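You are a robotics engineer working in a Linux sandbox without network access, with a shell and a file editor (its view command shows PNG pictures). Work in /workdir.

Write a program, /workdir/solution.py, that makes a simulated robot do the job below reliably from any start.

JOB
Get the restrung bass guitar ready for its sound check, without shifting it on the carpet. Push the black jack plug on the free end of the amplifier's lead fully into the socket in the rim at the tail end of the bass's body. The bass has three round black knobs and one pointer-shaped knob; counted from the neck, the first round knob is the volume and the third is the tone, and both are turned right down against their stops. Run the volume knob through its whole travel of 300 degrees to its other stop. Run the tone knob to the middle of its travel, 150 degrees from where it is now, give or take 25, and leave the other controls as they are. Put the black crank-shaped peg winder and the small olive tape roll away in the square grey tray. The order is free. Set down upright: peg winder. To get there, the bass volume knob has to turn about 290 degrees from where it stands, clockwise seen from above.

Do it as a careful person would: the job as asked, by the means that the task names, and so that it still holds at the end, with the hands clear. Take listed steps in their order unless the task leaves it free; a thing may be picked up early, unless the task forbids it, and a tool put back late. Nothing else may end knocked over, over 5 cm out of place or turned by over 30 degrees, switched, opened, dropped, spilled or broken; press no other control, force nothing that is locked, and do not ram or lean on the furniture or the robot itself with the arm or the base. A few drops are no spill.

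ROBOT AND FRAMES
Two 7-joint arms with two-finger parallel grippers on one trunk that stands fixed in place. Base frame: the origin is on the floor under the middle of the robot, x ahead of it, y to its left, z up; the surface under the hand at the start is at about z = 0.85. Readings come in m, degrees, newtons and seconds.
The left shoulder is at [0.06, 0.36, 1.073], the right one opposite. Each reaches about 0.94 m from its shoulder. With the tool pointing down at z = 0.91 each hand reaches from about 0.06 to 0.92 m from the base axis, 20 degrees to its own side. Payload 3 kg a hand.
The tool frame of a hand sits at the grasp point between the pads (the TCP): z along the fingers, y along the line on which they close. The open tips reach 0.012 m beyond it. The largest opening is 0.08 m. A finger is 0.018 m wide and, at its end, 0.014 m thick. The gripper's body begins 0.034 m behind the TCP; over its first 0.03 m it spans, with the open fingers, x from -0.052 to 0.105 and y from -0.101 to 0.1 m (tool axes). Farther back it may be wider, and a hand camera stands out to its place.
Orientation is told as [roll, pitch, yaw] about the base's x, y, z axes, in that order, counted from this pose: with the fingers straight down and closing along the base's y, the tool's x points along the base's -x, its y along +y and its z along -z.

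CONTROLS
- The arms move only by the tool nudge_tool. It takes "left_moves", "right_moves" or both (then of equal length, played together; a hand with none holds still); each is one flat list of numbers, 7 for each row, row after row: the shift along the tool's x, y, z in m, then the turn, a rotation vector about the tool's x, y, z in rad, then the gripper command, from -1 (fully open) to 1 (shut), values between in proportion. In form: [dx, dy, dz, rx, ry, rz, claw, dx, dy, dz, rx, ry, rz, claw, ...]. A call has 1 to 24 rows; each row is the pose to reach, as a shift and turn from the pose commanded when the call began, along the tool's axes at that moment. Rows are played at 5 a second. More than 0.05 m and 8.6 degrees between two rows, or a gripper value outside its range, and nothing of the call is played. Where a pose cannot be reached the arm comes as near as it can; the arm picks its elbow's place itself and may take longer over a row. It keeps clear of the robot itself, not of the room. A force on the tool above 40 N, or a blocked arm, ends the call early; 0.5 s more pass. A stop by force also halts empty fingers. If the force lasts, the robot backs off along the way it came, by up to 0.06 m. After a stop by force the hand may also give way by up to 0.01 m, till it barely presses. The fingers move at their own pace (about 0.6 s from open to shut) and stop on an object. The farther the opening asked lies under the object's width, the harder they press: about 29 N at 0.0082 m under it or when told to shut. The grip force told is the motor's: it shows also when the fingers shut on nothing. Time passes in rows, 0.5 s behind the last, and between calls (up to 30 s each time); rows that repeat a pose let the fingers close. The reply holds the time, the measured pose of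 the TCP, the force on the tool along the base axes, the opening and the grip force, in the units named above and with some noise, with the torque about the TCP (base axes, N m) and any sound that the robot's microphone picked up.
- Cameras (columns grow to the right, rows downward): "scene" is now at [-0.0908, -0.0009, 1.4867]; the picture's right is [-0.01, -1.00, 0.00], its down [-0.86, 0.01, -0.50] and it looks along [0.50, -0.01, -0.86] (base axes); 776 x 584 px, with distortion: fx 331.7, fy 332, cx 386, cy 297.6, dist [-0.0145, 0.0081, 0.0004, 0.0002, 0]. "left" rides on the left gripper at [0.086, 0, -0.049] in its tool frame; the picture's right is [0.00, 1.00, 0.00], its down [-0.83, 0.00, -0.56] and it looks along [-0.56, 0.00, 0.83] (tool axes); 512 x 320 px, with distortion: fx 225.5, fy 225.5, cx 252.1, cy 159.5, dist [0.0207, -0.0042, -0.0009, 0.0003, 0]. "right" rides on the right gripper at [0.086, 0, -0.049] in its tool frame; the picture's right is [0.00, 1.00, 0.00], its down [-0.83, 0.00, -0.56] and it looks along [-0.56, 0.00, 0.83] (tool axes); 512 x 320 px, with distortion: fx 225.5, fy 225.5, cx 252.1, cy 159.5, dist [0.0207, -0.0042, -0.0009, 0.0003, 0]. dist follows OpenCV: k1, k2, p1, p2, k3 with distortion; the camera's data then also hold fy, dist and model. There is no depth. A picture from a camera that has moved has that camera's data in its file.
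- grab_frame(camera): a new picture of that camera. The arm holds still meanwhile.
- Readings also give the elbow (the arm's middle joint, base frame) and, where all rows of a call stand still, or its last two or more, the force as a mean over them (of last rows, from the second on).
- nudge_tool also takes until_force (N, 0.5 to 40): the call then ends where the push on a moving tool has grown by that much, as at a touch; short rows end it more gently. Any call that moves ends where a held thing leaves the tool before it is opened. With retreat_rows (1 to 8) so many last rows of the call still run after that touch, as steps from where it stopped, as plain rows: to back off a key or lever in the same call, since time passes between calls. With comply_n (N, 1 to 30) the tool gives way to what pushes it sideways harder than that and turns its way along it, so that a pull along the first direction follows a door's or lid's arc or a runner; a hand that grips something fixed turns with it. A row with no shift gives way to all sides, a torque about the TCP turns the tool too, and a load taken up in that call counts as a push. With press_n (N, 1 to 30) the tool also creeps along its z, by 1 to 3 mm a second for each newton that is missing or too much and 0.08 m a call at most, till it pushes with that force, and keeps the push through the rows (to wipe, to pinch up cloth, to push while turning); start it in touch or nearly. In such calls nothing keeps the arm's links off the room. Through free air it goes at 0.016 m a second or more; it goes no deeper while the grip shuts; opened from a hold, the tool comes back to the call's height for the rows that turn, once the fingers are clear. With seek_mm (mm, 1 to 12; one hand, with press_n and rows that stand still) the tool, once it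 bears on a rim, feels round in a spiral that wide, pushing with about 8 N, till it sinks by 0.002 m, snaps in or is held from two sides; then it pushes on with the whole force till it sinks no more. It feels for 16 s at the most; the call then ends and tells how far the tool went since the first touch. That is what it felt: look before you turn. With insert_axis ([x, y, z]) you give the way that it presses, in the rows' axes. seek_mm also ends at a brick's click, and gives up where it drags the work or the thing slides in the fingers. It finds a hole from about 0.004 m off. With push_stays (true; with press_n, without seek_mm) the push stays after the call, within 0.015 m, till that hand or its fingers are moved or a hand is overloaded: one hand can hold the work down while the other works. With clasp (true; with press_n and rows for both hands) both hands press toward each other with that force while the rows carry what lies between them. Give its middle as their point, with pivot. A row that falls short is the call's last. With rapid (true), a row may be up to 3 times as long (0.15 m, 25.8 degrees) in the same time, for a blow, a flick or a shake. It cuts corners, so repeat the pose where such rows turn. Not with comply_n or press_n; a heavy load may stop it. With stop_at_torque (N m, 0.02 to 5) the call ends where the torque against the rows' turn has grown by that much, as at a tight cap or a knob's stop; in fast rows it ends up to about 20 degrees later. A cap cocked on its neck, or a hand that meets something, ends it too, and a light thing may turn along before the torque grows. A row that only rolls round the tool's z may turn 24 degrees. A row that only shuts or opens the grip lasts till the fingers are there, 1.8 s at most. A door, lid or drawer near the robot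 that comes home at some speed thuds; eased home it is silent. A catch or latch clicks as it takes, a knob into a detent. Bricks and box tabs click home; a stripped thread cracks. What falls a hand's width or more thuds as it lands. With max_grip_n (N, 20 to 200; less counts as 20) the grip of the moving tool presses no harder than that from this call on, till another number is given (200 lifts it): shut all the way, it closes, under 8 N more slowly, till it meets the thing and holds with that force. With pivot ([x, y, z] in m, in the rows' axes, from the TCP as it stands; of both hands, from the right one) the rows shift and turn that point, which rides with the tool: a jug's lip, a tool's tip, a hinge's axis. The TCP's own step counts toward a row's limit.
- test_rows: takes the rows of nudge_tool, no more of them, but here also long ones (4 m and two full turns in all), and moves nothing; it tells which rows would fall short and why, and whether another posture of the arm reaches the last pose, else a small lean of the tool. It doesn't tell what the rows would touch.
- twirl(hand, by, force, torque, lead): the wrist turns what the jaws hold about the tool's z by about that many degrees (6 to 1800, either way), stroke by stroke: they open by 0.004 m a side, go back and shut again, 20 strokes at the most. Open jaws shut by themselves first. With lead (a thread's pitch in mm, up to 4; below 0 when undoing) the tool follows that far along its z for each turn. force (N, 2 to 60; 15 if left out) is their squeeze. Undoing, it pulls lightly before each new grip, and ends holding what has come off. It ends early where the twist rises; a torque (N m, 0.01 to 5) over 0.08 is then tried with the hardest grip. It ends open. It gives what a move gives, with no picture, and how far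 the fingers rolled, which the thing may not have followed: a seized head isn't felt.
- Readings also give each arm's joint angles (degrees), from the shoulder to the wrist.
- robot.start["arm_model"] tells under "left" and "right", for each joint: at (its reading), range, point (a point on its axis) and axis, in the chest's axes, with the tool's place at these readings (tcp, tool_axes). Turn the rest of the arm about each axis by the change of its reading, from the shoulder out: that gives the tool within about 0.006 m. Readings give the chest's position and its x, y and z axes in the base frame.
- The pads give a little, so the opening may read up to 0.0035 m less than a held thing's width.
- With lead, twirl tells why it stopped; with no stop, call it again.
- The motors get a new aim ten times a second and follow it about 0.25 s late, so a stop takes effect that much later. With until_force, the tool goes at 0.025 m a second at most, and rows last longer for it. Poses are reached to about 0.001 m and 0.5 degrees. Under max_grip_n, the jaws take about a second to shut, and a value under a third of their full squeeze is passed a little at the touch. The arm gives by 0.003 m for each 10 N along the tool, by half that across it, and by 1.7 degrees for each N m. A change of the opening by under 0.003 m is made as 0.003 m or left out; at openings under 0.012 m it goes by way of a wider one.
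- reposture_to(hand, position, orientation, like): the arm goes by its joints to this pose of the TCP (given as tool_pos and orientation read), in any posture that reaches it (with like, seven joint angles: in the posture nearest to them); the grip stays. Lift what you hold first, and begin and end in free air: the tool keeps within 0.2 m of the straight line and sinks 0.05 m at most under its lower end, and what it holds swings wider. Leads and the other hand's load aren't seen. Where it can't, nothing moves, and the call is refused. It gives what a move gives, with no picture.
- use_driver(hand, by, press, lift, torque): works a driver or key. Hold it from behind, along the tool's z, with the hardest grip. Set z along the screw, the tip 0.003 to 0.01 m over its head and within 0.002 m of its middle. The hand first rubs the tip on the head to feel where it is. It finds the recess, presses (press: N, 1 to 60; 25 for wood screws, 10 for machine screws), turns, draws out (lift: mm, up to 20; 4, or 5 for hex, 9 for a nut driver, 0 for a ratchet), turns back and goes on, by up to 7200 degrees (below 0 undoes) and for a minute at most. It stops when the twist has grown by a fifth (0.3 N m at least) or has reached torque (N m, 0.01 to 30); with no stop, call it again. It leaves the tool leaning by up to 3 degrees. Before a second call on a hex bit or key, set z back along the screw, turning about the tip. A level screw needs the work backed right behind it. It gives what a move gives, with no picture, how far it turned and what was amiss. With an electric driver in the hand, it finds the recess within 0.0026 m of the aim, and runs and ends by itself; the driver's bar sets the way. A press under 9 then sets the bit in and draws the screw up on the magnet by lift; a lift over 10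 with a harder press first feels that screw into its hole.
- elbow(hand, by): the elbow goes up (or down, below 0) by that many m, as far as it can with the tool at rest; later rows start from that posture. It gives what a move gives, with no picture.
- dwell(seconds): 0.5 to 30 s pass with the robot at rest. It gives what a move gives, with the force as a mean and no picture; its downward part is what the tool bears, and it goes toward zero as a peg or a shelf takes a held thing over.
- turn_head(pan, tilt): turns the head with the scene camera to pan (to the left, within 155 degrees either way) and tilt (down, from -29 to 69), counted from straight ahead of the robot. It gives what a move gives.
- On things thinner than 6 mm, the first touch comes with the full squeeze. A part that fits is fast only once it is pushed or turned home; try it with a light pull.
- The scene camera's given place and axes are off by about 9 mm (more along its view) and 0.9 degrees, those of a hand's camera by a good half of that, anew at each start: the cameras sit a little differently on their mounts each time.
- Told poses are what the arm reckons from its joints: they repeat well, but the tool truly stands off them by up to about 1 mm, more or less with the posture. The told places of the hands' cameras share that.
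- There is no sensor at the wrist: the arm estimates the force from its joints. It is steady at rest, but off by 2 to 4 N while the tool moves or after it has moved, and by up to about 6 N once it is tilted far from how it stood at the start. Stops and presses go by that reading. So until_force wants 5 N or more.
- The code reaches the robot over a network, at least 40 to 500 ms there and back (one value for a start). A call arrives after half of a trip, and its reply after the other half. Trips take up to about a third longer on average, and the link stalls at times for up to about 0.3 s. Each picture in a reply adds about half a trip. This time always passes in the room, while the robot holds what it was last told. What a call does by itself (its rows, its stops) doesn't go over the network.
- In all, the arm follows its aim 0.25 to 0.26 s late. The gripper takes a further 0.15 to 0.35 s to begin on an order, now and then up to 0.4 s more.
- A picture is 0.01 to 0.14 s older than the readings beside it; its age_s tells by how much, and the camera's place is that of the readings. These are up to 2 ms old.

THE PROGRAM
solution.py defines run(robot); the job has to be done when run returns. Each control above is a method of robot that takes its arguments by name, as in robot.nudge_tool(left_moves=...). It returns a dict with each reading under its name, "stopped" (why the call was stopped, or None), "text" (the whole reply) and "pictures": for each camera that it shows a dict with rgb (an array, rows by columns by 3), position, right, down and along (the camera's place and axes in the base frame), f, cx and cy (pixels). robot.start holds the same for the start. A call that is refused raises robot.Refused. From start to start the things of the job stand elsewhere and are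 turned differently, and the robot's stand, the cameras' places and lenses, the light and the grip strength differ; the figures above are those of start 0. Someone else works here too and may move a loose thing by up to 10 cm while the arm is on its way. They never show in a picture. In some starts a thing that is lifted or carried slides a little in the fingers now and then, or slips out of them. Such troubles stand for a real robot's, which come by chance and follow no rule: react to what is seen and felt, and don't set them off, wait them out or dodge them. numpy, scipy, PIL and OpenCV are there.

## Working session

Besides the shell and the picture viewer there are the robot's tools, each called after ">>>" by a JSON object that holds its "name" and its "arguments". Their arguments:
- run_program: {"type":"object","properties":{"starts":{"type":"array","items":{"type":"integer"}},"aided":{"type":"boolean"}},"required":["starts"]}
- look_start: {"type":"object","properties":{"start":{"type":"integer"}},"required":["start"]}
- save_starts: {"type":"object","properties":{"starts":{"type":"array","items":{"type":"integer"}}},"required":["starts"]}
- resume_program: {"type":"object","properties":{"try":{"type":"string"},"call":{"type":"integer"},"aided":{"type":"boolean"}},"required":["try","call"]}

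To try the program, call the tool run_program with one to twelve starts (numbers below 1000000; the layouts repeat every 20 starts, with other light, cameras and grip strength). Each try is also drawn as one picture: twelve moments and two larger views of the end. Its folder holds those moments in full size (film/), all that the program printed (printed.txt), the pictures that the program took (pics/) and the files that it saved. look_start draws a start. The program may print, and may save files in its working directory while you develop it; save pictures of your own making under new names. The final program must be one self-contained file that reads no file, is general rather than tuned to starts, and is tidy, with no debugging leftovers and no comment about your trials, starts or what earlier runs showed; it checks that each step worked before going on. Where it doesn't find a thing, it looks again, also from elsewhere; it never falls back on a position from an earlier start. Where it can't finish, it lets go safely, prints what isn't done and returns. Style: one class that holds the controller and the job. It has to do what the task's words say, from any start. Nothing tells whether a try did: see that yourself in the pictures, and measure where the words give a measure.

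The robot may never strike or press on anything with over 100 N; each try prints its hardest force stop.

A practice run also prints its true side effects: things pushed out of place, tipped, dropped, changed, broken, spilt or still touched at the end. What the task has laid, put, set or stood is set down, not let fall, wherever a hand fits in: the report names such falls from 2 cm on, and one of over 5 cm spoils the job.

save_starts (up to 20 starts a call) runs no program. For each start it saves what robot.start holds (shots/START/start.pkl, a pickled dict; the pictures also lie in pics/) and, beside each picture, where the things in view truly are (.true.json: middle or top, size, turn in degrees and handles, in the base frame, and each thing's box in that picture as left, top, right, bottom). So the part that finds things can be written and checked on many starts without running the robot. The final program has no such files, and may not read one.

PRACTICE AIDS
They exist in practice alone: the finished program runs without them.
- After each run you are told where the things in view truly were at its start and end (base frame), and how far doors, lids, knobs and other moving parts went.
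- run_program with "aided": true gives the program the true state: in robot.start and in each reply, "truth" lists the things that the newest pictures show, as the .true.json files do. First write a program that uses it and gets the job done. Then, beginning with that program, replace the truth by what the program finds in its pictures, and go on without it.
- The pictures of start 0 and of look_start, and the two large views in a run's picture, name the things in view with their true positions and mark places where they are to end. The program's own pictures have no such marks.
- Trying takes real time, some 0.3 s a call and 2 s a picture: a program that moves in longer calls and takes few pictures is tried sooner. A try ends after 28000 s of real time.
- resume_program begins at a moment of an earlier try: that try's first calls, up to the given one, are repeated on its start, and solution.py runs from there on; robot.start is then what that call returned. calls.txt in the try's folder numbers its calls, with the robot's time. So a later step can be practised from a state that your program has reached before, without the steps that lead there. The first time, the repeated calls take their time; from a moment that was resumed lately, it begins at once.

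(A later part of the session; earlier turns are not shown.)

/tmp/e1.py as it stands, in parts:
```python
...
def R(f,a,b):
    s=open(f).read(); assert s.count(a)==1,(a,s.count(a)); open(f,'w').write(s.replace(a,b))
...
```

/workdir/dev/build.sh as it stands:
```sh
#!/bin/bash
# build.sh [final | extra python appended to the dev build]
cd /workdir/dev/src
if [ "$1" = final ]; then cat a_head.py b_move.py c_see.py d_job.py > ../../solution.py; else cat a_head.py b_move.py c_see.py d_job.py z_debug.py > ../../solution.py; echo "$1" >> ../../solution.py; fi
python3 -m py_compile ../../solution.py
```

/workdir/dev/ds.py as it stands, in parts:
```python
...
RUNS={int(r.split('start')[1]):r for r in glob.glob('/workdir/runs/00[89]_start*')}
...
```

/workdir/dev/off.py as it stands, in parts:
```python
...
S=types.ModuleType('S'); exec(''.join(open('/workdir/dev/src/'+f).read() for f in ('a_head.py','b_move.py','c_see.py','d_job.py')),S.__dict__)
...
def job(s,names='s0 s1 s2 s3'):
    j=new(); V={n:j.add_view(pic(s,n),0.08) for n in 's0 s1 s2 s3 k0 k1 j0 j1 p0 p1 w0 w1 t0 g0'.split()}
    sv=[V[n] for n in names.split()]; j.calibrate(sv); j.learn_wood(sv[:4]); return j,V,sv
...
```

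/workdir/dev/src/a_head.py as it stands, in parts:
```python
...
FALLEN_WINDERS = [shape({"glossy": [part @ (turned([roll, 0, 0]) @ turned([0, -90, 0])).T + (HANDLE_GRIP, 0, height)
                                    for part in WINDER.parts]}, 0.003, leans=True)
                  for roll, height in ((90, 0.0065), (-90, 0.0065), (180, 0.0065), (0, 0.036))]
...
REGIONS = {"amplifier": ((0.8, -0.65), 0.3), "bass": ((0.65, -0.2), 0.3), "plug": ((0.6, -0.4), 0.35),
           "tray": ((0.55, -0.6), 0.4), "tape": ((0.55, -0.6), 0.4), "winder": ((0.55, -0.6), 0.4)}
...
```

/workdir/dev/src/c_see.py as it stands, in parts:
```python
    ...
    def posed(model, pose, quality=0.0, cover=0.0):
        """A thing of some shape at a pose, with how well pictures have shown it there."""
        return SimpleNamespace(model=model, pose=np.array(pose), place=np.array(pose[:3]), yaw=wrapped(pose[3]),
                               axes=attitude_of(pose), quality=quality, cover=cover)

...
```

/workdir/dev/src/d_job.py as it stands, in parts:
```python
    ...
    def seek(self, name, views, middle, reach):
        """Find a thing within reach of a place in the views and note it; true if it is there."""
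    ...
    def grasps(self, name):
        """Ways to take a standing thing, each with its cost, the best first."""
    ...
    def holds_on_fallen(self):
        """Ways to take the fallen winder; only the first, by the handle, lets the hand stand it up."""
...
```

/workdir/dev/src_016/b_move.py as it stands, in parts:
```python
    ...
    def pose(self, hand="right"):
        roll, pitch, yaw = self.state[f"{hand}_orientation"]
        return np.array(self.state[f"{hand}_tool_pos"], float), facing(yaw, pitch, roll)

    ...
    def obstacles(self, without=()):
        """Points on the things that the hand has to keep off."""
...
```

```bash
cd /workdir/dev; sed -n 1,290p src/d_job.py
```

```text
    # Looking about

    def snap(self):
        picture = self.robot.grab_frame(camera="right")["pictures"]["right"]
        return self.add_view(picture, self.state["right_finger_gap"])

    def look_from(self, place, axes):
        self.opening["right"] = OPEN
        self.travel(np.array(place, float), axes)
        return self.snap()

    def look_at(self, place, distance, unlike=None):
        """A picture of a place from a safe pose, turned away from a yaw that has been tried."""
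        options = list(product(np.arange(0, 360, 20), (0, -15), (0, 0.05)))
        poses = [(place + facing(yaw, pitch) @ [back, 0, -distance], facing(yaw, pitch)) for yaw, pitch, back in options]
        now = self.lean_and_yaw(*self.pose())[1]
        cost = self.hazard(poses, OPEN, self.obstacles()) + [
            abs(wrapped(yaw - now)) / 180 - pitch / 20 + 10 * back + 3 * (unlike is not None and abs(wrapped(yaw - unlike)) < 60)
            for yaw, pitch, back in options]
        return self.look_from(*poses[cost.argmin()])

    def seek(self, name, views, middle, reach):
        """Find a thing within reach of a place in the views and note it; true if it is there."""
        small = name in ("tape", "winder")
        thing = self.find(SHAPES[name], views, (*middle[:2], self.floor(middle) if small else BENCH), reach,
                          self.things.get(name))
        if not self.convincing(thing, reach):
            return False
        if small and not thing.model.leans and thing.place[2] != self.floor(thing.place):
            thing = self.fit(thing.model, views, (*thing.place[:2], self.floor(thing.place), thing.yaw))
        if name == "amplifier" and thing.axes[:, 0] @ thing.place < 0:
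            thing = self.posed(AMPLIFIER, (*thing.place, thing.yaw + 180), thing.quality)
        self.things[name] = thing
        return True

    def convincing(self, thing, reach=0):
        """Whether a fit is good enough: in the tray the contrast is low, and a wide area holds look-alikes."""
        shaded = thing.model is not TRAY and self.floor(thing.place) > BENCH
        doubt = int(reach > 0.25) + int(reach > 0.2 and thing.model.leans)
        return thing.quality > GOOD_FIT - 0.12 * shaded + 0.08 * doubt

    def survey(self, names):
        """Look over the bench for these things, from more places for as long as one is missing."""
        self.opening["right"] = OPEN
        views, missing = [], list(names)
        for stations in (SURVEY, FARTHER_SURVEY):
            new = [self.look_from(place, facing(*angles)) for place, angles in stations]
            views += new
            if self.wood is None:
                self.learn_wood(views)
                self.calibrate(views)
            missing = [name for name in missing if not self.seek(name, views, *REGIONS[name])]
            if not missing:
                break

    def search(self, name):
        """Find a thing anew: from two sides of where it should be, else all over the bench."""
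        last = self.things.get(name)
        if last:
            for distance, reach in ((0.14, 0.1), (0.22, 0.22)):
                views = [self.look_at(last.place, distance)]
                views.append(self.look_at(last.place, distance, self.lean_and_yaw(*self.pose())[1]))
                if name in ("tape", "winder") and "tray" in self.things and self.room_in_tray(last.place[None]) > -0.03:
                    self.seek("tray", views, self.things["tray"].place, 0.12)
                if self.seek(name, views, last.place, reach):
                    return
            del self.things[name]
        self.survey([name])
        if name not in self.things:
            raise RuntimeError(f"the {name} is not to be seen")

    def still_there(self, name, view):
        """Update a thing from a new view; false if it has moved, or has had to be searched for."""
        old = self.things[name]
        new = self.fit(old.model, [view], old.pose)
        if self.convincing(new) and new.quality > old.quality - 0.2 and np.linalg.norm(new.place - old.place) < 0.007:
            self.things[name] = new
            return True
        if not self.seek(name, [view], old.place, 0.14):
            if self.held:
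                return None
            self.search(name)
            return False
        new = self.things[name]
        return (new.model is old.model and np.linalg.norm(new.place - old.place) < 0.007
                and abs(wrapped(new.yaw - old.yaw, new.model.symmetry or 1)) < 15)

    # Putting the winder and the tape away

    def room_in_tray(self, points):
        """How far these points are, at the least, inside the tray's walls."""
        tray = self.things["tray"]
        return (TRAY_HALF - TRAY_WALL - abs((points - tray.place) @ tray.axes)[..., :2]).min((-1, -2))

    def floor(self, place):
        """The height of what lies under a place: the bench or the tray's floor."""
        inside = "tray" in self.things and self.room_in_tray(np.array([[*place[:2], BENCH]])) > 0
        return BENCH + TRAY_FLOOR * inside

    def is_stowed(self, name):
        thing = self.things[name]
        foot = thing.place + thing.axes @ thing.model.parts[0].mean(0)
        return thing.model is SHAPES[name][0] and self.room_in_tray(foot[None]) > 0.003

    def approach(self, grasp, back, lift):
        """The poses that lead to a grasp: high up, then just clear of the thing."""
        place, axes = grasp
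        above = place + axes @ [0, 0, -lift]
        hover = above + axes @ [back, 0, 0] * [1, 1, 0]
        return [(np.array([*hover[:2], max(CRUISE, hover[2] + 0.02)]), axes), (above, axes), grasp]

    def grasps(self, name):
        """Ways to take a standing thing, each with its cost, the best first."""
        thing, obstacles = self.things[name], self.obstacles([name])
        opening = (TAPE_WIDTH if name == "tape" else HANDLE_WIDTH) + 0.016
        tips = block((-0.009, 0.009), (-opening / 2 - 0.014, opening / 2 + 0.014), (0.012,))
        plans = []
        for pitch in (0, -8, -15, 12, 24):
            options = list(product(thing.yaw + np.arange(0, 360, 15), (0, -10, 10) if name == "tape" else (0,), (0, 0.07)))
            paths = []
            for yaw, roll, back in options:
                axes = facing(yaw, pitch, roll)
                height = 0.003 - (tips @ axes[2]).min() if name == "tape" else HANDLE_GRIP
                paths.append(self.approach((thing.place + height * UP, axes), back, 0.024 if name == "tape" else 0.034))
            poses = [pose for hover, above, grasp in paths
                     for pose in (hover, ((hover[0] + above[0]) / 2, above[1]), above, grasp)]
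            costs = self.hazard(poses, opening, obstacles).reshape(-1, 4).max(1)
            offset = (thing.place - paths[0][2][0]) @ facing(thing.yaw, pitch)
            further = self.spots(name, offset, facing(thing.yaw, pitch).T @ thing.axes, pitch, coarse=True)[0].cost
            for (yaw, roll, back), path, cost in zip(options, paths, costs):
                askew = abs(np.cos(np.radians(yaw - thing.yaw))) if name == "winder" else 0
                cost += further + askew + (abs(pitch) + 2 * abs(roll)) / 20 + 5 * back
                plans.append(SimpleNamespace(cost=cost, path=path, pitch=pitch, yaw=yaw, opening=opening))
        return sorted(plans, key=lambda plan: plan.cost)

    def spots(self, name, offset, attitude, pitch, coarse=False):
        """Poses that set a thing down in the tray, given how it sits in the tool frame, the best first."""
        tray, model = self.things["tray"], TAPE if name == "tape" else WINDER
        other = self.things.get("winder" if name == "tape" else "tape")
        shared = other is not None and self.room_in_tray(other.place[None]) > 0
        points = np.vstack([part[::len(part) // 12 + 1] for part in model.parts]) @ attitude.T + offset
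        grid = np.linspace(-0.03, 0.03, 5 if coarse else 11)
        bases = block(grid, grid, (TRAY_FLOOR,)) @ tray.axes.T + tray.place
        poses = [(base - axes @ offset, axes) for yaw in tray.yaw + np.arange(0, 360, 30 if coarse else 15)
                 for axes in [facing(yaw, pitch)] for base in bases]
        outlines = np.array([points @ axes.T + place for place, axes in poses])
        room = self.room_in_tray(outlines)
        if shared:
            apart = outlines[:, :, None, :2] - (np.vstack(other.model.parts)[::3] @ other.axes.T + other.place)[:, :2]
            room = np.minimum(room, np.linalg.norm(apart, axis=3).min((1, 2)) - 0.004)
        fitting = np.flatnonzero(room > min(0.006, room.max() - 0.002))
        poses, room = [poses[k] for k in fitting], room[fitting]
        opening = (TAPE_WIDTH if name == "tape" else HANDLE_WIDTH) + 0.008
        costs = self.hazard(poses, opening, self.obstacles([name]), 0.014) + 10 * ramp(room, 0.016, 0) ** 2
        now = self.lean_and_yaw(*self.pose())[1]
        for k, (place, axes) in enumerate([] if coarse else poses):
            costs[k] += abs(self.lean_and_yaw(place, axes)[1] - now) / 120
            if not shared:
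                costs[k] -= 100 * np.linalg.norm((place + axes @ offset - tray.place)[:2])
        return [SimpleNamespace(cost=costs[k], pose=poses[k]) for k in costs.argsort()[:8]]

    def lower(self, pose):
        """Move to a pose gently; true unless something in the way keeps the tool well short of it."""
        for _ in range(2):
            self.go(pose, step=0.005, until_force=8)
            if not self.state["stopped"] or np.linalg.norm(self.pose()[0] - pose[0]) < 0.002:
                break
        return np.linalg.norm(self.pose()[0] - pose[0]) < 0.0055

    def take(self, name, plan):
        """Follow a plan to a thing, looking on the way, and shut the fingers on it; true if it is held."""
        hover, above, grasp = plan.path
        planned = self.things[name].place
        if not self.still_there(name, self.look_from(*hover)):
            return False
        self.opening["right"] = plan.opening
        self.go((above[0] + self.things[name].place - planned, above[1]), step=0.02)
        seen = self.things[name]
        new = self.fit(seen.model, [self.snap()], seen.pose)
        if new.quality > GOOD_FIT - 0.2 and np.linalg.norm(new.place - seen.place) < 0.005:
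            if self.lower((grasp[0] + seen.place - planned, grasp[1])):
                self.grip(0, max_grip_n=20 if name == "tape" else 200)
                if self.gripping(name):
                    self.held = name
                    return True
                self.grip(plan.opening)
        self.go((above[0] + seen.place - planned, above[1]), (hover[0], hover[1]), step=0.02)
        return False

    def let_go(self):
        """Open the fingers a little and draw them back."""
        self.grip(min(self.state["right_finger_gap"] + 0.009, OPEN))
        self.held = None
        place, axes = self.pose()
        self.go((place + axes @ [0, 0, -0.035], axes), step=0.012)

    def stow(self, name, plan):
        """One try at carrying a standing thing to the tray and setting it down there."""
        if not self.take(name, plan):
            return
        thing, (place, axes) = self.things[name], self.pose()
        upright = facing(plan.yaw, plan.pitch)
        offset = (thing.place - place) @ upright * [1, 0, 1]
        attitude = upright.T @ thing.axes
        self.rise(place[2] - thing.place[2] + BENCH + CARRY, step=0.012)
        for _ in range(3):
            if not self.gripping(name):
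                break
            spots = self.spots(name, offset, attitude, plan.pitch)
            place, axes = next((spot for spot in spots if self.in_reach(spot.pose)), spots[0]).pose
            planned = self.things["tray"].place
            if not self.travel(place + (CARRY - TRAY_FLOOR) * UP, axes) or not self.gripping(name):
                continue
            view = self.snap()
            self.hide(view, (np.vstack(thing.model.parts) @ attitude.T * 1.15 + offset) @ axes.T + self.pose()[0])
            there = self.still_there("tray", view)
            if there is None:
                break
            if there:
                self.go((place + self.things["tray"].place - planned + 0.014 * UP, axes), step=0.008)
                self.go((place + self.things["tray"].place - planned - 0.001 * UP, axes), step=0.003, until_force=7)
                break
        self.put_down(offset, attitude)

    def put_down(self, offset, attitude):
        """Let go of the load on whatever is under it, and note where it should now be."""
        name, (place, axes) = self.held, self.pose()
        base = place + axes @ offset
        if self.gripping(name) and base[2] > self.floor(base) + 0.012:
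            self.go((place + (BENCH - base[2]) * UP, axes), step=0.003, until_force=7)
        self.let_go()
        self.things[name] = self.posed(SHAPES[name][0], (*base[:2], self.floor(base), heading((axes @ attitude)[:, 0])))

    def holds_on_fallen(self):
        """Ways to take the fallen winder; only the first, by the handle, lets the hand stand it up."""
        winder, obstacles = self.things["winder"], self.obstacles(["winder"])
        head, _, handle = (part.mean(0) for part in winder.model.parts)
        along = attitude_of(winder.pose[:5])
        holds = [(handle * [0, 1, 1], along, turn, pitch, HANDLE_WIDTH) for turn, pitch in ((0, -15), (180, 0))]
        holds += [(head + [shift, 0, 0], winder.axes, turn, 0, HEAD_WIDTH)
                  for turn, shift in ((0, 0.004), (180, 0.004), (90, -0.002), (-90, -0.002))]
        plans = []
        for point, frame, turn, pitch, width in holds:
            axes, opening = frame @ facing(turn, pitch), width + 0.012
            place = placed(point, winder.pose) - 0.008 * axes[:, 2]
            tips = block((-0.009, 0.009), (-opening / 2 - 0.014, opening / 2 + 0.014), (0.012,)) @ axes.T + place
            place += max(self.floor(place) + 0.0015 - tips[:, 2].min(), 0) * UP
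            path = self.approach((place, axes), 0, 0.026)
            cost = self.hazard(path, opening, obstacles, 0.008).max() + 4 * bool(plans) + 20 * (1 + axes[2, 2])
            plans.append(SimpleNamespace(cost=cost, path=path, opening=opening, number=len(plans)))
        return plans

    def stand_up(self, free_places, tried):
        """Take the fallen winder and stand it on a free place, or else lay it there, turned to suit the next try."""
        plan = min(self.holds_on_fallen(), key=lambda plan: plan.cost + 6 * tried.count(plan.number))
        tried.append(plan.number)
        if not self.take("winder", plan):
            return
        tried.clear()
        winder, obstacles, (place, axes) = self.things["winder"], self.obstacles(), self.pose()
        points = (placed(np.vstack(winder.model.parts), winder.pose) - place) @ axes
        level = attitude_of(winder.pose[:5]).T @ axes
        tip = turned([0, 90 * (plan.number == 0), 0])

        def over(base, axes, gap):
            return np.array([*base[:2], BENCH + gap - (points @ axes[2]).min()]), axes
        self.rise(over(place, axes, CARRY)[0][2], step=0.012)
        ways = []
        for base, yaw in product([winder.place, *free_places], range(-90, 181, 15)):
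            flat = turned((heading(base - SHOULDER["right"]) + yaw) * UP) @ level
            stops = [over(base, flat, CARRY), over(base, flat @ tip, 0.015), over(base, flat @ tip, -0.002)]
            cost = (self.hazard(self.route(stops, 0.04), plan.opening, obstacles).max() + abs(yaw - 80) / 60
                    + 20 * ramp(np.linalg.norm(obstacles[:, :2] - base[:2], axis=1).min(), 0.075, 0.03))
            ways.append((cost, stops))
        ways = [stops for _, stops in sorted(ways, key=lambda way: way[0])[:12]]
        above, near, end = next((stops for stops in ways if self.in_reach(*stops)), ways[0])
        if self.travel(*above) and self.gripping("winder") and self.go(near, step=0.015):
            self.go(end, step=0.003, until_force=7)
        self.put_down(points[(points @ self.pose()[1][2]).argmin()], np.eye(3))

    def tidy(self):
        for name in ("tray", "tape", "winder"):
            if name not in self.things:
                self.search(name)
        free_places, tried = [self.things[name].place for name in ("winder", "tape")], []
        for _ in range(12):
            if self.things["winder"].model is not WINDER:
                self.stand_up(free_places, tried)
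                self.search("winder")
                continue
```

```bash
cd /workdir/dev; sed -n 290,560p src/d_job.py; cat src/z_debug.py; cat drop.txt; echo ------; cat drop2.txt; cat e1.py
```

```text
                continue
            plans = {name: self.grasps(name) for name in ("tape", "winder") if not self.is_stowed(name)}
            if not plans:
                return
            name = min(plans, key=lambda key: plans[key][0].cost + 3.5 * (key == "winder"))
            plan = next((plan for plan in plans[name][:10] if self.in_reach(*plan.path)), None)
            if plan is None:
                raise RuntimeError(f"the {name} is out of reach")
            self.stow(name, plan)
            self.search(name)
        raise RuntimeError("the winder and the tape are not both in the tray")

    # The knobs

    def read_knobs(self):
        """Look at the knobs from two sides: note where the bass is, and return each knob's place and index line."""
        for _ in range(3):
            if "bass" not in self.things:
                self.search("bass")
            bass = self.things["bass"]
            above = bass.place + bass.axes @ [-0.004, 0.042, 0.12]
            views = [self.look_from(above, facing(bass.yaw + yaw)) for yaw in (-25, 155)]
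            rough = self.fit(KNOBS, views, bass.pose)
            caps = {name: self.fit(CAP, views, (*rough.place + rough.axes @ cap, 0), (0, 1, 2))
                    for name, cap in CAPS.items()}
            if min(cap.quality for cap in caps.values()) > GOOD_FIT:
                break
            self.search("bass")
        else:
            raise RuntimeError("the knobs are not to be seen")
        yaw = heading(caps["volume"].place - caps["tone"].place) - heading(CAPS["volume"])
        self.things["bass"] = self.posed(KNOBS, (*caps["tone"].place[:2], BENCH, yaw), rough.quality)
        for cap in caps.values():
            cap.line = self.index_line(cap, views)
        return caps

    def index_line(self, cap, views):
        """The direction of the bright line that runs out from a knob's cap, in the bass's frame."""
        angles, radii = np.meshgrid(np.radians(np.arange(0, 360, 2)), np.linspace(0.009, 0.012, 4))
        ring = np.stack([radii * np.cos(angles), radii * np.sin(angles), np.full_like(radii, -0.0005)], -1)
        profile = 0
        for view in views:
            middle = self.fit(CAP, [view], (*cap.place, 0)).place
            blue = self.sample(view, view.rgb[..., 2].astype(np.float32), middle + ring @ self.bass_top().T)
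            ridge = blue - np.maximum(np.roll(blue, 8, 1), np.roll(blue, -8, 1))
            profile += np.sort(ridge, 0)[:3].mean(0) / blue.max()
        return 2 * int(profile.argmax())

    def bass_top(self):
        """The axes of the bass's top, which slopes up towards the neck."""
        slope = np.degrees(np.arctan2(CAPS["volume"][2] - CAPS["tone"][2], CAPS["volume"][1]))
        return self.things["bass"].axes @ turned([slope, 0, 0])

    def roll(self, angle, pace, **options):
        """Turn the tool about its own axis, clockwise seen from above; true if nothing stopped it."""
        rolls = np.radians(np.linspace(0, angle, int(abs(angle) / pace + 0.99) + 1)[1:])
        return self.nudge([(0, 0, 0, 0, 0, roll) for roll in rolls], **options)

    def turn_knob(self, cap, yaws, angle, to_stop):
        """Turn a knob clockwise by an angle, in strokes between two yaws of the hand.

        The last degrees before a stop go slowly, and a stop that is felt too early is tried again.
        """
        top = self.bass_top()
        seat = cap.place + 0.001 * top[:, 2]
        quick = max(angle - 18, 0) if to_stop else angle
        axes = top @ facing(yaws[0] if quick >= 0 else yaws[1])
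        self.travel(seat + 0.03 * top[:, 2], axes)
        self.grip(KNOB_WIDTH + 0.009)
        if not self.lower((seat, axes)):
            raise RuntimeError("the fingers do not get round the knob")
        count = int(np.ceil(abs(quick) / (yaws[0] - yaws[1])))
        strokes = [(quick / count, 7.5, {}) for _ in range(count)] + [(30, 1.5, {"stop_at_torque": 0.15})] * 3 * to_stop
        rolled = 0
        for stroke, pace, options in strokes:
            if abs(rolled) > 0.5:
                self.roll(-rolled, 15)
            self.grip(0, max_grip_n=20)
            if not self.gripping("knob"):
                self.grip(KNOB_WIDTH + 0.009)
                break
            before = self.pose()[1]
            stopped = not self.roll(stroke, pace, **options)
            rolled = heading((before.T @ self.pose()[1])[:, 0]) if stopped else stroke
            angle -= rolled
            self.grip(KNOB_WIDTH + 0.009)
            if stopped and angle < 1.5:
                break
        self.go((seat + 0.03 * top[:, 2], self.pose()[1]), step=0.015)

    def set_knobs(self):
        """Turn the two knobs until their index lines show the travel asked for."""
        caps = self.read_knobs()
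        zero = {name: cap.line for name, cap in caps.items()}
        tone, volume, at_stop = 0, 0, False
        for _ in range(5):
            if abs(tone - TONE_TURN) > 8:
                self.turn_knob(caps["tone"], (116, 41), TONE_TURN - tone, False)
            if not at_stop:
                self.turn_knob(caps["volume"], (140, 69), VOLUME_TURN - volume, True)
            caps, before = self.read_knobs(), volume
            tone, volume = ((zero[name] - caps[name].line + 30) % 360 - 30 for name in ("tone", "volume"))
            at_stop = volume >= VOLUME_TURN - 3 or VOLUME_TURN - 9 < volume <= before
            if abs(tone - TONE_TURN) <= 8 and at_stop:
                return
        raise RuntimeError(f"the volume is turned by {volume} degrees and the tone by {tone}")

    # The plug

    def park_left(self):
        self.rise(BENCH + 0.2, "left")
        self.go((np.array([0.42, 0.3, 1.28]), facing(0)), hand="left")

    def hold_bass(self):
        """Press on the bare top of the body with the left hand, against the plug's push; true if it bears there."""
        bass = self.things["bass"]
        spot, axes = bass.place + bass.axes @ BARE_TOP + 0.012 * UP, facing(0)
        self.opening["left"] = 0
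        if not self.go((spot + 0.15 * UP, axes), (spot + 0.015 * UP, axes), hand="left"):
            return False
        for _ in range(3):
            self.go((spot - 0.008 * UP, axes), hand="left", step=0.003, until_force=6)
            if self.pose("left")[0][2] < spot[2] + 0.004:
                break
        self.nudge(np.zeros((6, 6)), "left", press_n=20, comply_n=3, push_stays=True)
        return self.state["left_contact_force"][2] > 10

    def look_at_socket(self, offsets):
        bass = self.things["bass"]
        socket, yaw = bass.place + bass.axes @ SOCKET_PLACE, bass.yaw + SOCKET_YAW
        views = []
        for turn, pitch, height in offsets:
            place = socket + turned((yaw + turn) * UP) @ [-0.035, 0, height]
            if views:
                self.go((place, facing(yaw + turn, pitch)))
            else:
                self.opening["right"] = OPEN
                self.travel(place, facing(yaw + turn, pitch))
            views.append(self.snap())
        return socket, yaw, views

    def find_socket(self):
        """The socket's mouth, and axes whose x runs into it."""
        for offsets in ([(20, -5, 0.06), (-20, -12, 0.045)], [(0, -10, 0.07), (35, -10, 0.05)]):
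            socket, yaw, views = self.look_at_socket(offsets)
            ring = self.fit(SOCKET, views, (*socket, yaw), (0, 1))
            if ring.quality > GOOD_FIT:
                return ring.place, ring.axes @ turned([0, -SOCKET_RISE, 0])
            self.read_knobs()
        raise RuntimeError("the socket is not to be seen")

    def inspect_plug(self):
        """Look at the loose plug from opposite sides, which also sharpens the camera's calibration."""
        if "plug" not in self.things:
            self.search("plug")
        plug = self.things["plug"]
        yaw = wrapped(plug.yaw + 90 - 120, 180) + 120
        views = [self.look_from(plug.place + 0.11 * UP, facing(yaw - turn)) for turn in (0, 180)]
        self.calibrate(views)
        if not self.seek("plug", views, plug.place, 0.12):
            self.search("plug")

    def take_plug(self):
        """Take the plug by its barrel; return the place of its tip in the tool frame, or None."""
        plug = self.things["plug"]
        grasp = plug.place + plug.axes @ [-0.0122, 0, 0.0137], facing(plug.yaw)
        plan = SimpleNamespace(path=self.approach(grasp, 0, 0.02), opening=0.028)
        if not self.take("plug", plan):
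            return None
        plug, place = self.things["plug"], self.pose()[0]
        return np.array([-((plug.place - place) @ plug.axes)[0] - PIN_LENGTH, 0, place[2] - BENCH - BARREL_RADIUS])

    def insert(self, tip, mouth, socket_axes):
        """Carry the plug to the socket and slide its pin in; true if it is in up to the catch."""
        way, axes = socket_axes[:, 0], socket_axes @ FINGERS_DOWN

        def at(depth):
            return mouth + depth * way - axes @ tip, axes

        def depth():
            place, now = self.pose()
            return (place + now @ tip - mouth) @ way
        place, now = self.pose()
        self.go((place + 0.02 * UP, now), (at(-0.03)[0] + 0.008 * UP, axes), at(-0.012), step=0.02)
        if self.gripping("plug"):
            self.go(at(PIN_LENGTH - 0.006), step=0.004, until_force=8)
        if self.gripping("plug") and depth() < 0.012:
            self.press_plug(10, 3, seek_mm=7)
        return self.gripping("plug") and depth() > 0.012

    def push_home(self):
        """Push the plug past its catch while the left hand holds the bass; true if it snaps in or stands a pull."""
        home = False
        if self.hold_bass():
            self.press_plug(24, 14)
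            home = "heard: snap" in self.state["text"]
            self.press_plug(2, 6)
            if not home and not self.nudge([(0.001 * k, 0, 0, 0, 0, 0) for k in range(1, 9)], until_force=6):
                home = self.press_plug(2, 8)
        self.park_left()
        return home

    def press_plug(self, force, rows, **options):
        return self.nudge(np.zeros((rows, 6)), press_n=force, insert_axis=[-1, 0, 0], **options)

    def lay_plug_down(self, rest, tip, mouth):
        """Draw the plug back and lay it where it lay at first, if it is still held."""
        place, axes = self.pose()
        if self.gripping("plug"):
            back = place + axes @ [max(0.075 - np.linalg.norm(place - mouth), 0), 0, 0]
            spot, level = rest.place + rest.axes @ [tip[0] + PIN_LENGTH, 0, BARREL_RADIUS + tip[2]], facing(rest.yaw)
            if self.go((back, axes), (np.array([*back[:2], spot[2] + 0.018]), axes), (spot + 0.018 * UP, level), step=0.015):
                self.go((spot - 0.001 * UP, level), step=0.003, until_force=7)
        place, axes = self.pose()
        self.let_go()
        self.things["plug"] = self.posed(PLUG, (*place[:2], BENCH, heading(-axes[:, 0])))

    def plug_is_home(self, mouth, socket_axes):
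        """Whether the barrel stands out of the socket; the lead would draw a loose plug out."""
        barrel = mouth + np.linspace(-0.022, -0.01, 12)[None, :, None] * socket_axes[:, 0]
        views = self.look_at_socket([(-50, 0, 0.06), (40, 0, 0.06)])[2]
        return min(self.sample(view, self.evidence(view, "foreign"), barrel).mean() for view in views) > 0.6

    def plug_in(self):
        rest = None
        for _ in range(8):
            self.inspect_plug()
            rest = rest or self.things["plug"]
            at_rest = np.linalg.norm(self.things["plug"].place - rest.place) < 0.02
            mouth, socket_axes = self.find_socket()
            tip = self.take_plug()
            if tip is None:
                continue
            if (at_rest or tip[2] < 0.0095) and self.insert(tip, mouth, socket_axes) and self.push_home():
                self.let_go()
                if self.plug_is_home(mouth, socket_axes):
                    return
                self.things["plug"] = self.posed(PLUG, (*mouth[:2] - 0.05 * socket_axes[:2, 0], BENCH, rest.yaw))
            else:
                self.lay_plug_down(rest, tip, mouth)
        raise RuntimeError("the plug is not home in the socket")

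    # The job

    def clear_hands(self):
        """Set down whatever is still held, and take both hands away from the bench."""
        if self.held:
            place, axes = self.pose()
            self.go((np.array([*place[:2], BENCH + 0.013]), axes), step=0.003, until_force=7)
            self.let_go()
        self.rise(BENCH + 0.25)
        self.park_left()

    def run(self):
        steps = (("looking over the bench", lambda: self.survey(SHAPES)),
                 ("putting the winder and the tape away", self.tidy), ("setting the knobs", self.set_knobs),
                 ("plugging the lead in", self.plug_in), ("taking the hands clear", self.clear_hands))
        self.park_left()
        for what, step in steps:
            try:
                step()
            except Exception as trouble:
                print(f"Not done: {what}: {trouble}")
                with suppress(self.robot.Refused):
                    self.clear_hands()


def run(robot):
    SoundCheck(robot).run()


# ---- development logging
import functools, time as _time
_LOGGED="seek still_there take stow search check grasps read_knobs turn_knob find_socket take_plug insert hold_bass stand_up push_home lay_plug_down plug_is_home plug_in_hand".split()
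def _f(x):
    if isinstance(x, SimpleNamespace):
        d=vars(x)
        if 'quality' in d: return 'Thing(%s %.0f q%.2f c%.0f%s%s)'%(np.round(x.place,4).tolist(),x.yaw,x.quality,x.cover,' line %d'%x.line if 'line' in d else '',' LYING%d %s'%([x.model is m for m in FALLEN_WINDERS].index(True),np.round(x.pose[4:])) if x.model.leans else '')
        if 'rgb' in d: return 'view'
        if 'path' in d: return 'Plan(%s)'%{k:np.round(v,3).tolist() for k,v in d.items() if k in('cost','pitch','yaw')}
        if 'pose' in d: return 'Spot(%.2f %s)'%(x.cost,np.round(x.pose[0],3).tolist())
        return 'ns'
    if isinstance(x,np.ndarray): return str(np.round(x,4).tolist()) if x.size<7 else 'arr'
    if isinstance(x,dict): return '{'+', '.join('%s:%s'%(k,_f(v)) for k,v in x.items())+'}'
    if isinstance(x,(list,tuple)): return '['+', '.join(_f(v) for v in x[:3])+']'
    return '%.4g'%x if isinstance(x,float) else str(x)
def _wrap(name):
    fn=getattr(SoundCheck,name)
    @functools.wraps(fn)
    def g(self,*a,**k):
        r=fn(self,*a,**k)
        LOG.write('%7.1f %s(%s) -> %s\n'%(self.state['clock'],name,_f(a[:1]) if name in('take','seek','still_there','stow','search','check','grasps','spots','turn_knob') else '',_f(r[:1] if name in('grasps','spots') else r))); 
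        if name in('seek','still_there','take') and a[0] in self.things: LOG.write('           = %s\n'%_f(self.things[a[0]]))
        LOG.flush(); return r
    setattr(SoundCheck,name,g)
for _n in _LOGGED:
    if hasattr(SoundCheck,_n): _wrap(_n)
class _Spy:
    def __init__(s,r): s.r=r; s.start=r.start; s.Refused=r.Refused; s.n=0
    def __getattr__(s,n):
        def f(**k):
            d=getattr(s.r,n)(**k); s.n+=1
            h='left' if 'left_moves' in k else 'right'
            o={a:b for a,b in k.items() if 'moves' not in a}
            extra=[l for l in d['text'].split('\n') if not l.startswith(('clock','left_','right_','chest','head pan','right joints allow','left joints allow'))] if n!='grab_frame' else []
            if n=='nudge_tool': LOG.write('   #%d %s %s %s F%s M%s gap %s %s %s\n'%(s.n,h[0],d[h+'_tool_pos'],d[h+'_orientation'],d[h+'_contact_force'],d[h+'_moment'][2],d[h+'_finger_gap'],o or '',' || '.join(extra)))
            else: LOG.write('   #%d %s %s\n'%(s.n,n,' || '.join(extra)[:150]))
            if 'truth' in d and n=='grab_frame':
                LOG.write('        truth '+'; '.join('%s %s %s %s'%(t['name'].split()[-2],t['centre'],t.get('yaw'),t.get('tilt')) for t in d['truth'] if t['name'] in('peg winder','olive masking tape roll','grey tray','black jack plug') and 'centre' in t)+'\n')
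            LOG.flush(); return d
        return f
def run(robot):
    global LOG
    LOG=open('log.txt','w')
    job=SoundCheck(_Spy(robot)); job.run(); LOG.write('END %s\n'%job.state['clock']); LOG.close()

SoundCheck.set_knobs=lambda s:None
SoundCheck.plug_in=lambda s:None
_take=SoundCheck.take; DONE=set()
def tk(s,name,plan):
    r=_take(s,name,plan)
    if r and name not in DONE:
        DONE.add(name); p,a=s.pose()
        s.go((p+0.035*UP,a@turned([0,25 if name=='winder' else 40,0])),step=0.02); s.grip(0.04); s.grip(0)
        LOG.write('DROPPED %s\n'%name)
    return r
SoundCheck.take=tk
------
SoundCheck.set_knobs=lambda s:None
SoundCheck.plug_in=lambda s:None
_st=SoundCheck.still_there; DONE=set()
def st(s,name,view):
    r=_st(s,name,view)
    if name=='tray' and s.held=='winder' and not DONE:
        DONE.add(1); p,a=s.pose()
        s.go((p-0.01*UP,a@turned([0,22,0])),step=0.02); s.grip(0.04); s.grip(0)
        LOG.write('DROPPED winder\n'); return False
    return r
SoundCheck.still_there=st
import sys; sys.path.insert(0,'/workdir/dev')
from ed import *
A,B,C,D=['/workdir/dev/src/'+f for f in ('a_head.py','b_move.py','c_see.py','d_job.py')]
def R(f,a,b):
    s=open(f).read(); assert s.count(a)==1,(a,s.count(a)); open(f,'w').write(s.replace(a,b))
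def M(f,name,new):
    import re
    s=open(f).read(); m=re.search(r'^    def %s\(.*?(?=^    (def |# |@)|^def |\Z)'%name,s,re.S|re.M); assert m,name
    tail=re.search(r'\n*\Z',m[0])[0]
    open(f,'w').write(s[:m.start()]+new.strip('\n')+tail+s[m.end():])
```

```bash
cd /workdir/dev; cat > /tmp/p.py <<'EOF'
from e1 import *
R(A,'''    return Rotation.from_euler("ZYX"[:len(pose) - 3], pose[3:], degrees=True).as_matrix()''','''    return Rotation.from_euler("ZYX", [*pose[3:], 0, 0][:3], degrees=True).as_matrix()''')
EOF
PYTHONPATH=. python3 /tmp/p.py; ./build.sh; cat off.py; cat t2.py; cat lg.sh
```

```text
import sys,time,importlib; sys.path.insert(0,'/workdir/dev'); sys.path.insert(0,'/workdir')
from ds import *
import types,numpy as np,cv2
S=types.ModuleType('S'); exec(''.join(open('/workdir/dev/src/'+f).read() for f in ('a_head.py','b_move.py','c_see.py','d_job.py')),S.__dict__)
def new():
    return S.SoundCheck(types.SimpleNamespace(start={'right_tool_pos':[0.55,-0.45,1.15],'right_orientation':[0,15,90],'right_finger_gap':0.08}))
def off(s):
    T=truth(s); o=np.array(T['bass tone knob']['centre'])-[0.684,-0.187,0.898]; return (o/0.05).round()*0.05
def job(s,names='s0 s1 s2 s3'):
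    j=new(); V={n:j.add_view(pic(s,n),0.08) for n in 's0 s1 s2 s3 k0 k1 j0 j1 p0 p1 w0 w1 t0 g0'.split()}
    sv=[V[n] for n in names.split()]; j.calibrate(sv); j.learn_wood(sv[:4]); return j,V,sv
from geo import load
import glob,re
from mont import mont
def runjob(run):
    j=new(); fs=sorted(glob.glob(f'/workdir/runs/{run}/pics/*_right.png'))[1:]; gaps={}; g=0.08
    for l in open(f'/workdir/runs/{run}/log.txt'):
        m=re.match(r'\s+#(\d+) r .* gap ([\d.]+)',l)
        if m: g=float(m[2])
        m=re.match(r'\s+#(\d+) grab',l)
        if m: gaps[int(m[1])]=g
    num=lambda f:int(f.split('/')[-1][:3])
    sv=[j.add_view(load(f),0.08) for f in fs[:5]]; j.learn_wood(sv); j.calibrate(sv)
    V={n:j.add_view(load(f),g) for f,(n,g) in zip(fs,gaps.items())}
    return j,V,sv
def draw(j,v,ths,im=None,z=1):
    im=cv2.resize(v.rgb if im is None else im,None,fx=z,fy=z,interpolation=cv2.INTER_CUBIC)
    for t in ths:
        for p in t.model.parts: cv2.polylines(im,[cv2.convexHull((((j.project(v,p@t.axes.T+t.place)+.5)*z-.5)*16).astype(np.int32))],True,(255,0,0),1,shift=4)
    return im
from off import *
from multiprocessing import Pool
cv2.setNumThreads(1)
def one(s):
    j,V,sv=job(s); T=truth(s); o=off(s); out='%d'%s
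    def rep(n,p,y=None,per=360):
        ok=j.seek(n,sv,*S.REGIONS[n]); th=j.things.get(n)
        if not ok: return ' | %s MISSING'%n
        return ' | %s %s %s q%.2f'%(n[:3],((th.place-p)[:2]*1000).round().astype(int).tolist(),'' if y is None else '%.0f'%S.wrapped(th.yaw-y,per),th.quality)
    W=T['peg winder']; y=np.radians(W['yaw']); wp=np.array(W['centre'])+0.015*np.array([np.cos(y),np.sin(y),0])
    t=time.time()
    out+=rep('amplifier',o+[0.829,-0.666,0],0)
    out+=rep('bass',o+[0.684,-0.1865,0],0)
    out+=rep('plug',o+[0.5992,-0.3992,0],0)
    out+=rep('tray',np.array(T['grey tray']['centre']),T['grey tray']['yaw'],180)
    out+=rep('tape',np.array(T['olive masking tape roll']['centre']))
    out+=rep('winder',wp,W['yaw'])
    return out+' %.1fs'%(time.time()-t)
if __name__=='__main__':
    for r in Pool(2).imap(one,sorted(RUNS)): print(r,flush=True)
#!/bin/bash
# lg.sh run [pattern] : compact log
grep -v -E '^\s+(#[0-9]+ (grab_frame|test_rows every)|truth)' /workdir/runs/$1/log.txt | sed -e 's/the force on the tool changed by as much as was asked; the commanded.*/FORCE/' -e 's/the torque grew by.*/TORQUE/' -e 's/, /,/g' | cut -c1-${W:-170}
```

```bash
cd /workdir/dev; cat > t20.py <<'EOF'
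from off import *
for s in sorted(RUNS)[:2]:
    j,V,sv=job(s)
    for n in S.SHAPES: print(n,j.seek(n,sv,*S.REGIONS[n]),end='; ')
    print(j.posed(S.TRAY,(0,0,0,10)).axes.shape, j.obstacles().shape)
    for n in ('tape','winder'):
        t=time.time(); p=j.grasps(n)[0]; print(n,p.cost,p.yaw,p.pitch,time.time()-t)
    j.things['winder']=j.posed(S.FALLEN_WINDERS[0],(0.5,-0.5,0.85,30,0,0))
    print([round(p.cost,1) for p in j.holds_on_fallen()])
EOF
python3 t20.py; ./build.sh "$(cat drop2.txt)"
```

```text
amplifier True; bass True; plug True; tray True; tape True; winder True; (3, 3) (695, 3)
tape 0.33949276095388997 15.0 0 0.6969265937805176
winder 0.019223264123374384 -21.211005144312367 0 0.24051737785339355
[np.float64(0.7), np.float64(106.6), np.float64(4.0), np.float64(106.5), np.float64(4.1), np.float64(4.2)]
amplifier True; bass True; plug True; tray True; tape True; winder True; (3, 3) (695, 3)
tape 1.5580749971691126 30.0 12 0.8184852600097656
winder 0.01344719115891014 431.11443025824315 0 0.2689247131347656
[np.float64(0.7), np.float64(106.6), np.float64(4.0), np.float64(106.5), np.float64(4.1), np.float64(4.2)]
```

>>> {"name": "run_program", "arguments": {"starts": [51,52,53], "aided": true}}

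```text
start 51: the program ran to its end; ended at 212 s after 145 calls; force stops 0; side effects: none; picture: runs/020_start51/film.png
truly, at the start (base frame, m): black jack plug middle [0.583, -0.4, 0.856], turned -90.0 degrees; bass guitar middle [0.567, 0.244, 0.911], turned 38.0 degrees; bass volume knob middle [0.675, -0.102, 0.904], turned to 0.0 degrees (shut 0.0, open 300.0); bass tone knob middle [0.684, -0.187, 0.898], turned to 0.0 degrees (shut 0.0, open 300.0); peg winder middle [0.374, -0.674, 0.887], turned -13.0 degrees; grey tray top [0.416, -0.532, 0.854], turned 92.0 degrees; olive masking tape roll middle [0.445, -0.743, 0.859], turned 46.0 degrees; pickup selector switch middle [0.508, 0.132, 0.927], turned to 0.0 degrees (shut -22.0, open 22.0); bass boost knob middle [0.684, -0.145, 0.901], turned to 20.0 degrees (shut 0.0, open 300.0); filter pointer knob middle [0.668, -0.226, 0.894], turned to 135.0 degrees (shut 0.0, open 150.0); grey tray middle [0.416, -0.532, 0.862], turned 92.0 degrees; yoghurt cup middle [0.791, 0.099, 0.877], turned -15.0 degrees; green guitar pick middle [0.93, 0.034, 1.006], turned -70.0 degrees
truly, at the end (base frame, m): black jack plug middle [0.583, -0.4, 0.856], turned -90.0 degrees; bass guitar middle [0.567, 0.244, 0.911], turned 38.0 degrees; bass volume knob middle [0.675, -0.102, 0.904], turned to 0.0 degrees (shut 0.0, open 300.0); bass tone knob middle [0.684, -0.187, 0.898], turned to 0.0 degrees (shut 0.0, open 300.0); peg winder middle [0.441, -0.544, 0.891], turned -88.0 degrees; grey tray top [0.416, -0.532, 0.854], turned 92.0 degrees; olive masking tape roll middle [0.404, -0.531, 0.863], turned 48.0 degrees; grey tray middle [0.416, -0.532, 0.862], turned 92.0 degrees; pot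 nut spanner middle [0.58, -0.575, 0.851], turned -88.0 degrees; orange guitar pick middle [0.628, -0.565, 0.851], turned -122.0 degrees; white guitar pick middle [0.628, -0.605, 0.851], turned -86.0 degrees; instrument lead middle [0.654, -0.419, 0.886]; silver jack plug middle [0.808, -0.576, 1.053], turned -90.0 degrees; amplifier volume knob middle [0.82, -0.622, 1.053], turned to 0.0 degrees (shut 0.0, open 300.0); pickup selector switch middle [0.508, 0.132, 0.927], turned to 0.0 degrees (shut -22.0, open 22.0); yoghurt cup middle [0.47, 0.35, 0.877], turned -90.0 degrees
truly, parts that move: bass volume knob turns from 0 (shut) to 300 (open) degrees: 0 at the start, 0 to 0 on the way, 0 at the end; bass tone knob turns from 0 (shut) to 300 (open) degrees: 0 at the start, 0 to 0 on the way, 0 at the end; pickup selector switch turns from -22 (shut) to 22 (open) degrees: 0 at the start, 0 to 0 on the way, 0 at the end; bass boost knob turns from 0 (shut) to 300 (open) degrees: 20 at the start, 20 to 20 on the way, 20 at the end; filter pointer knob turns from 0 (shut) to 150 (open) degrees: 135 at the start, 135 to 135 on the way, 135 at the end; amplifier volume knob turns from 0 (shut) to 300 (open) degrees: 0 at the start, 0 to 0 on the way, 0 at the end; amplifier power switch turns from -22 (shut) to 22 (open) degrees: -22 at the start, -22 to -22 on the way, -22 at the end

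start 52: the program ran to its end; ended at 155 s after 109 calls; force stops 0; side effects: none; picture: runs/020_start52/film.png
truly, at the start (base frame, m): black jack plug middle [0.583, -0.3, 0.856], turned -90.0 degrees; bass guitar middle [0.567, 0.344, 0.911], turned 38.0 degrees; bass volume knob middle [0.675, -0.002, 0.904], turned to 0.0 degrees (shut 0.0, open 300.0); bass tone knob middle [0.684, -0.087, 0.898], turned to 0.0 degrees (shut 0.0, open 300.0); peg winder middle [0.443, -0.644, 0.887], turned 81.0 degrees; grey tray top [0.356, -0.457, 0.854], turned 69.0 degrees; olive masking tape roll middle [0.341, -0.716, 0.859], turned 162.0 degrees; grey tray middle [0.356, -0.457, 0.862], turned 69.0 degrees; bass boost knob middle [0.684, -0.045, 0.901], turned to 20.0 degrees (shut 0.0, open 300.0); filter pointer knob middle [0.668, -0.126, 0.894], turned to 135.0 degrees (shut 0.0, open 150.0)
truly, at the end (base frame, m): black jack plug middle [0.583, -0.3, 0.856], turned -90.0 degrees; bass guitar middle [0.567, 0.344, 0.911], turned 38.0 degrees; bass volume knob middle [0.675, -0.002, 0.904], turned to 0.0 degrees (shut 0.0, open 300.0); bass tone knob middle [0.684, -0.087, 0.898], turned to 0.0 degrees (shut 0.0, open 300.0); peg winder middle [0.339, -0.47, 0.891], turned -67.0 degrees; grey tray top [0.356, -0.457, 0.854], turned 69.0 degrees; olive masking tape roll middle [0.374, -0.464, 0.863], turned 141.0 degrees; grey tray middle [0.356, -0.457, 0.862], turned 69.0 degrees; pot nut spanner middle [0.58, -0.475, 0.851], turned -88.0 degrees; pickup selector switch middle [0.509, 0.232, 0.927], turned to 0.0 degrees (shut -22.0, open 22.0); white guitar pick middle [0.628, -0.505, 0.851], turned -86.0 degrees; orange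 guitar pick middle [0.628, -0.465, 0.851], turned -122.0 degrees; instrument lead middle [0.654, -0.319, 0.886]; yoghurt cup middle [0.47, 0.45, 0.877], turned -90.0 degrees
truly, parts that move: bass volume knob turns from 0 (shut) to 300 (open) degrees: 0 at the start, 0 to 0 on the way, 0 at the end; bass tone knob turns from 0 (shut) to 300 (open) degrees: 0 at the start, 0 to 0 on the way, 0 at the end; bass boost knob turns from 0 (shut) to 300 (open) degrees: 20 at the start, 20 to 20 on the way, 20 at the end; filter pointer knob turns from 0 (shut) to 150 (open) degrees: 135 at the start, 135 to 135 on the way, 135 at the end; pickup selector switch turns from -22 (shut) to 22 (open) degrees: 0 at the start, 0 to 0 on the way, 0 at the end; amplifier volume knob turns from 0 (shut) to 300 (open) degrees: 0 at the start, 0 to 0 on the way, 0 at the end; amplifier power switch turns from -22 (shut) to 22 (open) degrees: -22 at the start, -22 to -22 on the way, -22 at the end

start 53: the program ran to its end; ended at 319 s after 179 calls; force stops 0; side effects: string winder tipped; grey tray was pushed out of place; picture: runs/020_start53/film.png
truly, at the start (base frame, m): black jack plug middle [0.583, -0.35, 0.856], turned -90.0 degrees; bass guitar middle [0.567, 0.294, 0.911], turned 38.0 degrees; bass volume knob middle [0.675, -0.052, 0.904], turned to 0.0 degrees (shut 0.0, open 300.0); bass tone knob middle [0.684, -0.137, 0.898], turned to 0.0 degrees (shut 0.0, open 300.0); peg winder middle [0.621, -0.468, 0.887], turned -179.0 degrees; grey tray top [0.373, -0.644, 0.854], turned -136.0 degrees; olive masking tape roll middle [0.527, -0.789, 0.859], turned -124.0 degrees; pickup selector switch middle [0.508, 0.182, 0.927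], turned to 0.0 degrees (shut -22.0, open 22.0); grey tray middle [0.373, -0.644, 0.862], turned -136.0 degrees; bass boost knob middle [0.684, -0.095, 0.901], turned to 20.0 degrees (shut 0.0, open 300.0); filter pointer knob middle [0.668, -0.176, 0.894], turned to 135.0 degrees (shut 0.0, open 150.0)
truly, at the end (base frame, m): black jack plug middle [0.583, -0.35, 0.856], turned -90.0 degrees; bass guitar middle [0.567, 0.294, 0.911], turned 38.0 degrees; bass volume knob middle [0.675, -0.052, 0.904], turned to 0.0 degrees (shut 0.0, open 300.0); bass tone knob middle [0.684, -0.137, 0.898], turned to 0.0 degrees (shut 0.0, open 300.0); peg winder middle [0.602, -0.498, 0.864], turned -25.0 degrees; grey tray top [0.571, -0.495, 0.857], turned -25.0 degrees; olive masking tape roll middle [0.567, -0.509, 0.866], turned -58.0 degrees; brass wire brush middle [0.48, -0.955, 0.861], turned -90.0 degrees; soldering jig middle [0.64, -0.83, 0.864], turned -75.0 degrees; maple cover blank middle [0.72, -1.001, 0.854], turned -85.0 degrees; steel bridge plate middle [0.745, -0.84, 0.857], turned -98.0 degrees; pickup selector switch middle [0.508, 0.182, 0.927], turned to 0.0 degrees (shut -22.0, open 22.0); yoghurt cup middle [0.47, 0.4, 0.877], turned -90.0 degrees; yellow applicator sponge middle [0.84, -0.95, 0.86]; large sanding block middle [0.825, -0.825, 0.864], turned -84.0 degrees; white applicator sponge middle [0.84, -1.035, 0.86]
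truly, parts that move: bass volume knob turns from 0 (shut) to 300 (open) degrees: 0 at the start, 0 to 0 on the way, 0 at the end; bass tone knob turns from 0 (shut) to 300 (open) degrees: 0 at the start, 0 to 0 on the way, 0 at the end; pickup selector switch turns from -22 (shut) to 22 (open) degrees: 0 at the start, 0 to 0 on the way, 0 at the end; bass boost knob turns from 0 (shut) to 300 (open) degrees: 20 at the start, 20 to 20 on the way, 20 at the end; filter pointer knob turns from 0 (shut) to 150 (open) degrees: 135 at the start, 135 to 135 on the way, 135 at the end; amplifier volume knob turns from 0 (shut) to 300 (open) degrees: 0 at the start, 0 to 0 on the way, 0 at the end; amplifier power switch turns from -22 (shut) to 22 (open) degrees: -22 at the start, -22 to -22 on the way, -22 at the end; contact cleaner spray button slides from 0 (shut) to 3 (open) mm: -0 at the start, -0 to -0 on the way, -0 at the end
Not done: putting the winder and the tape away: the winder and the tape are not both in the tray
```

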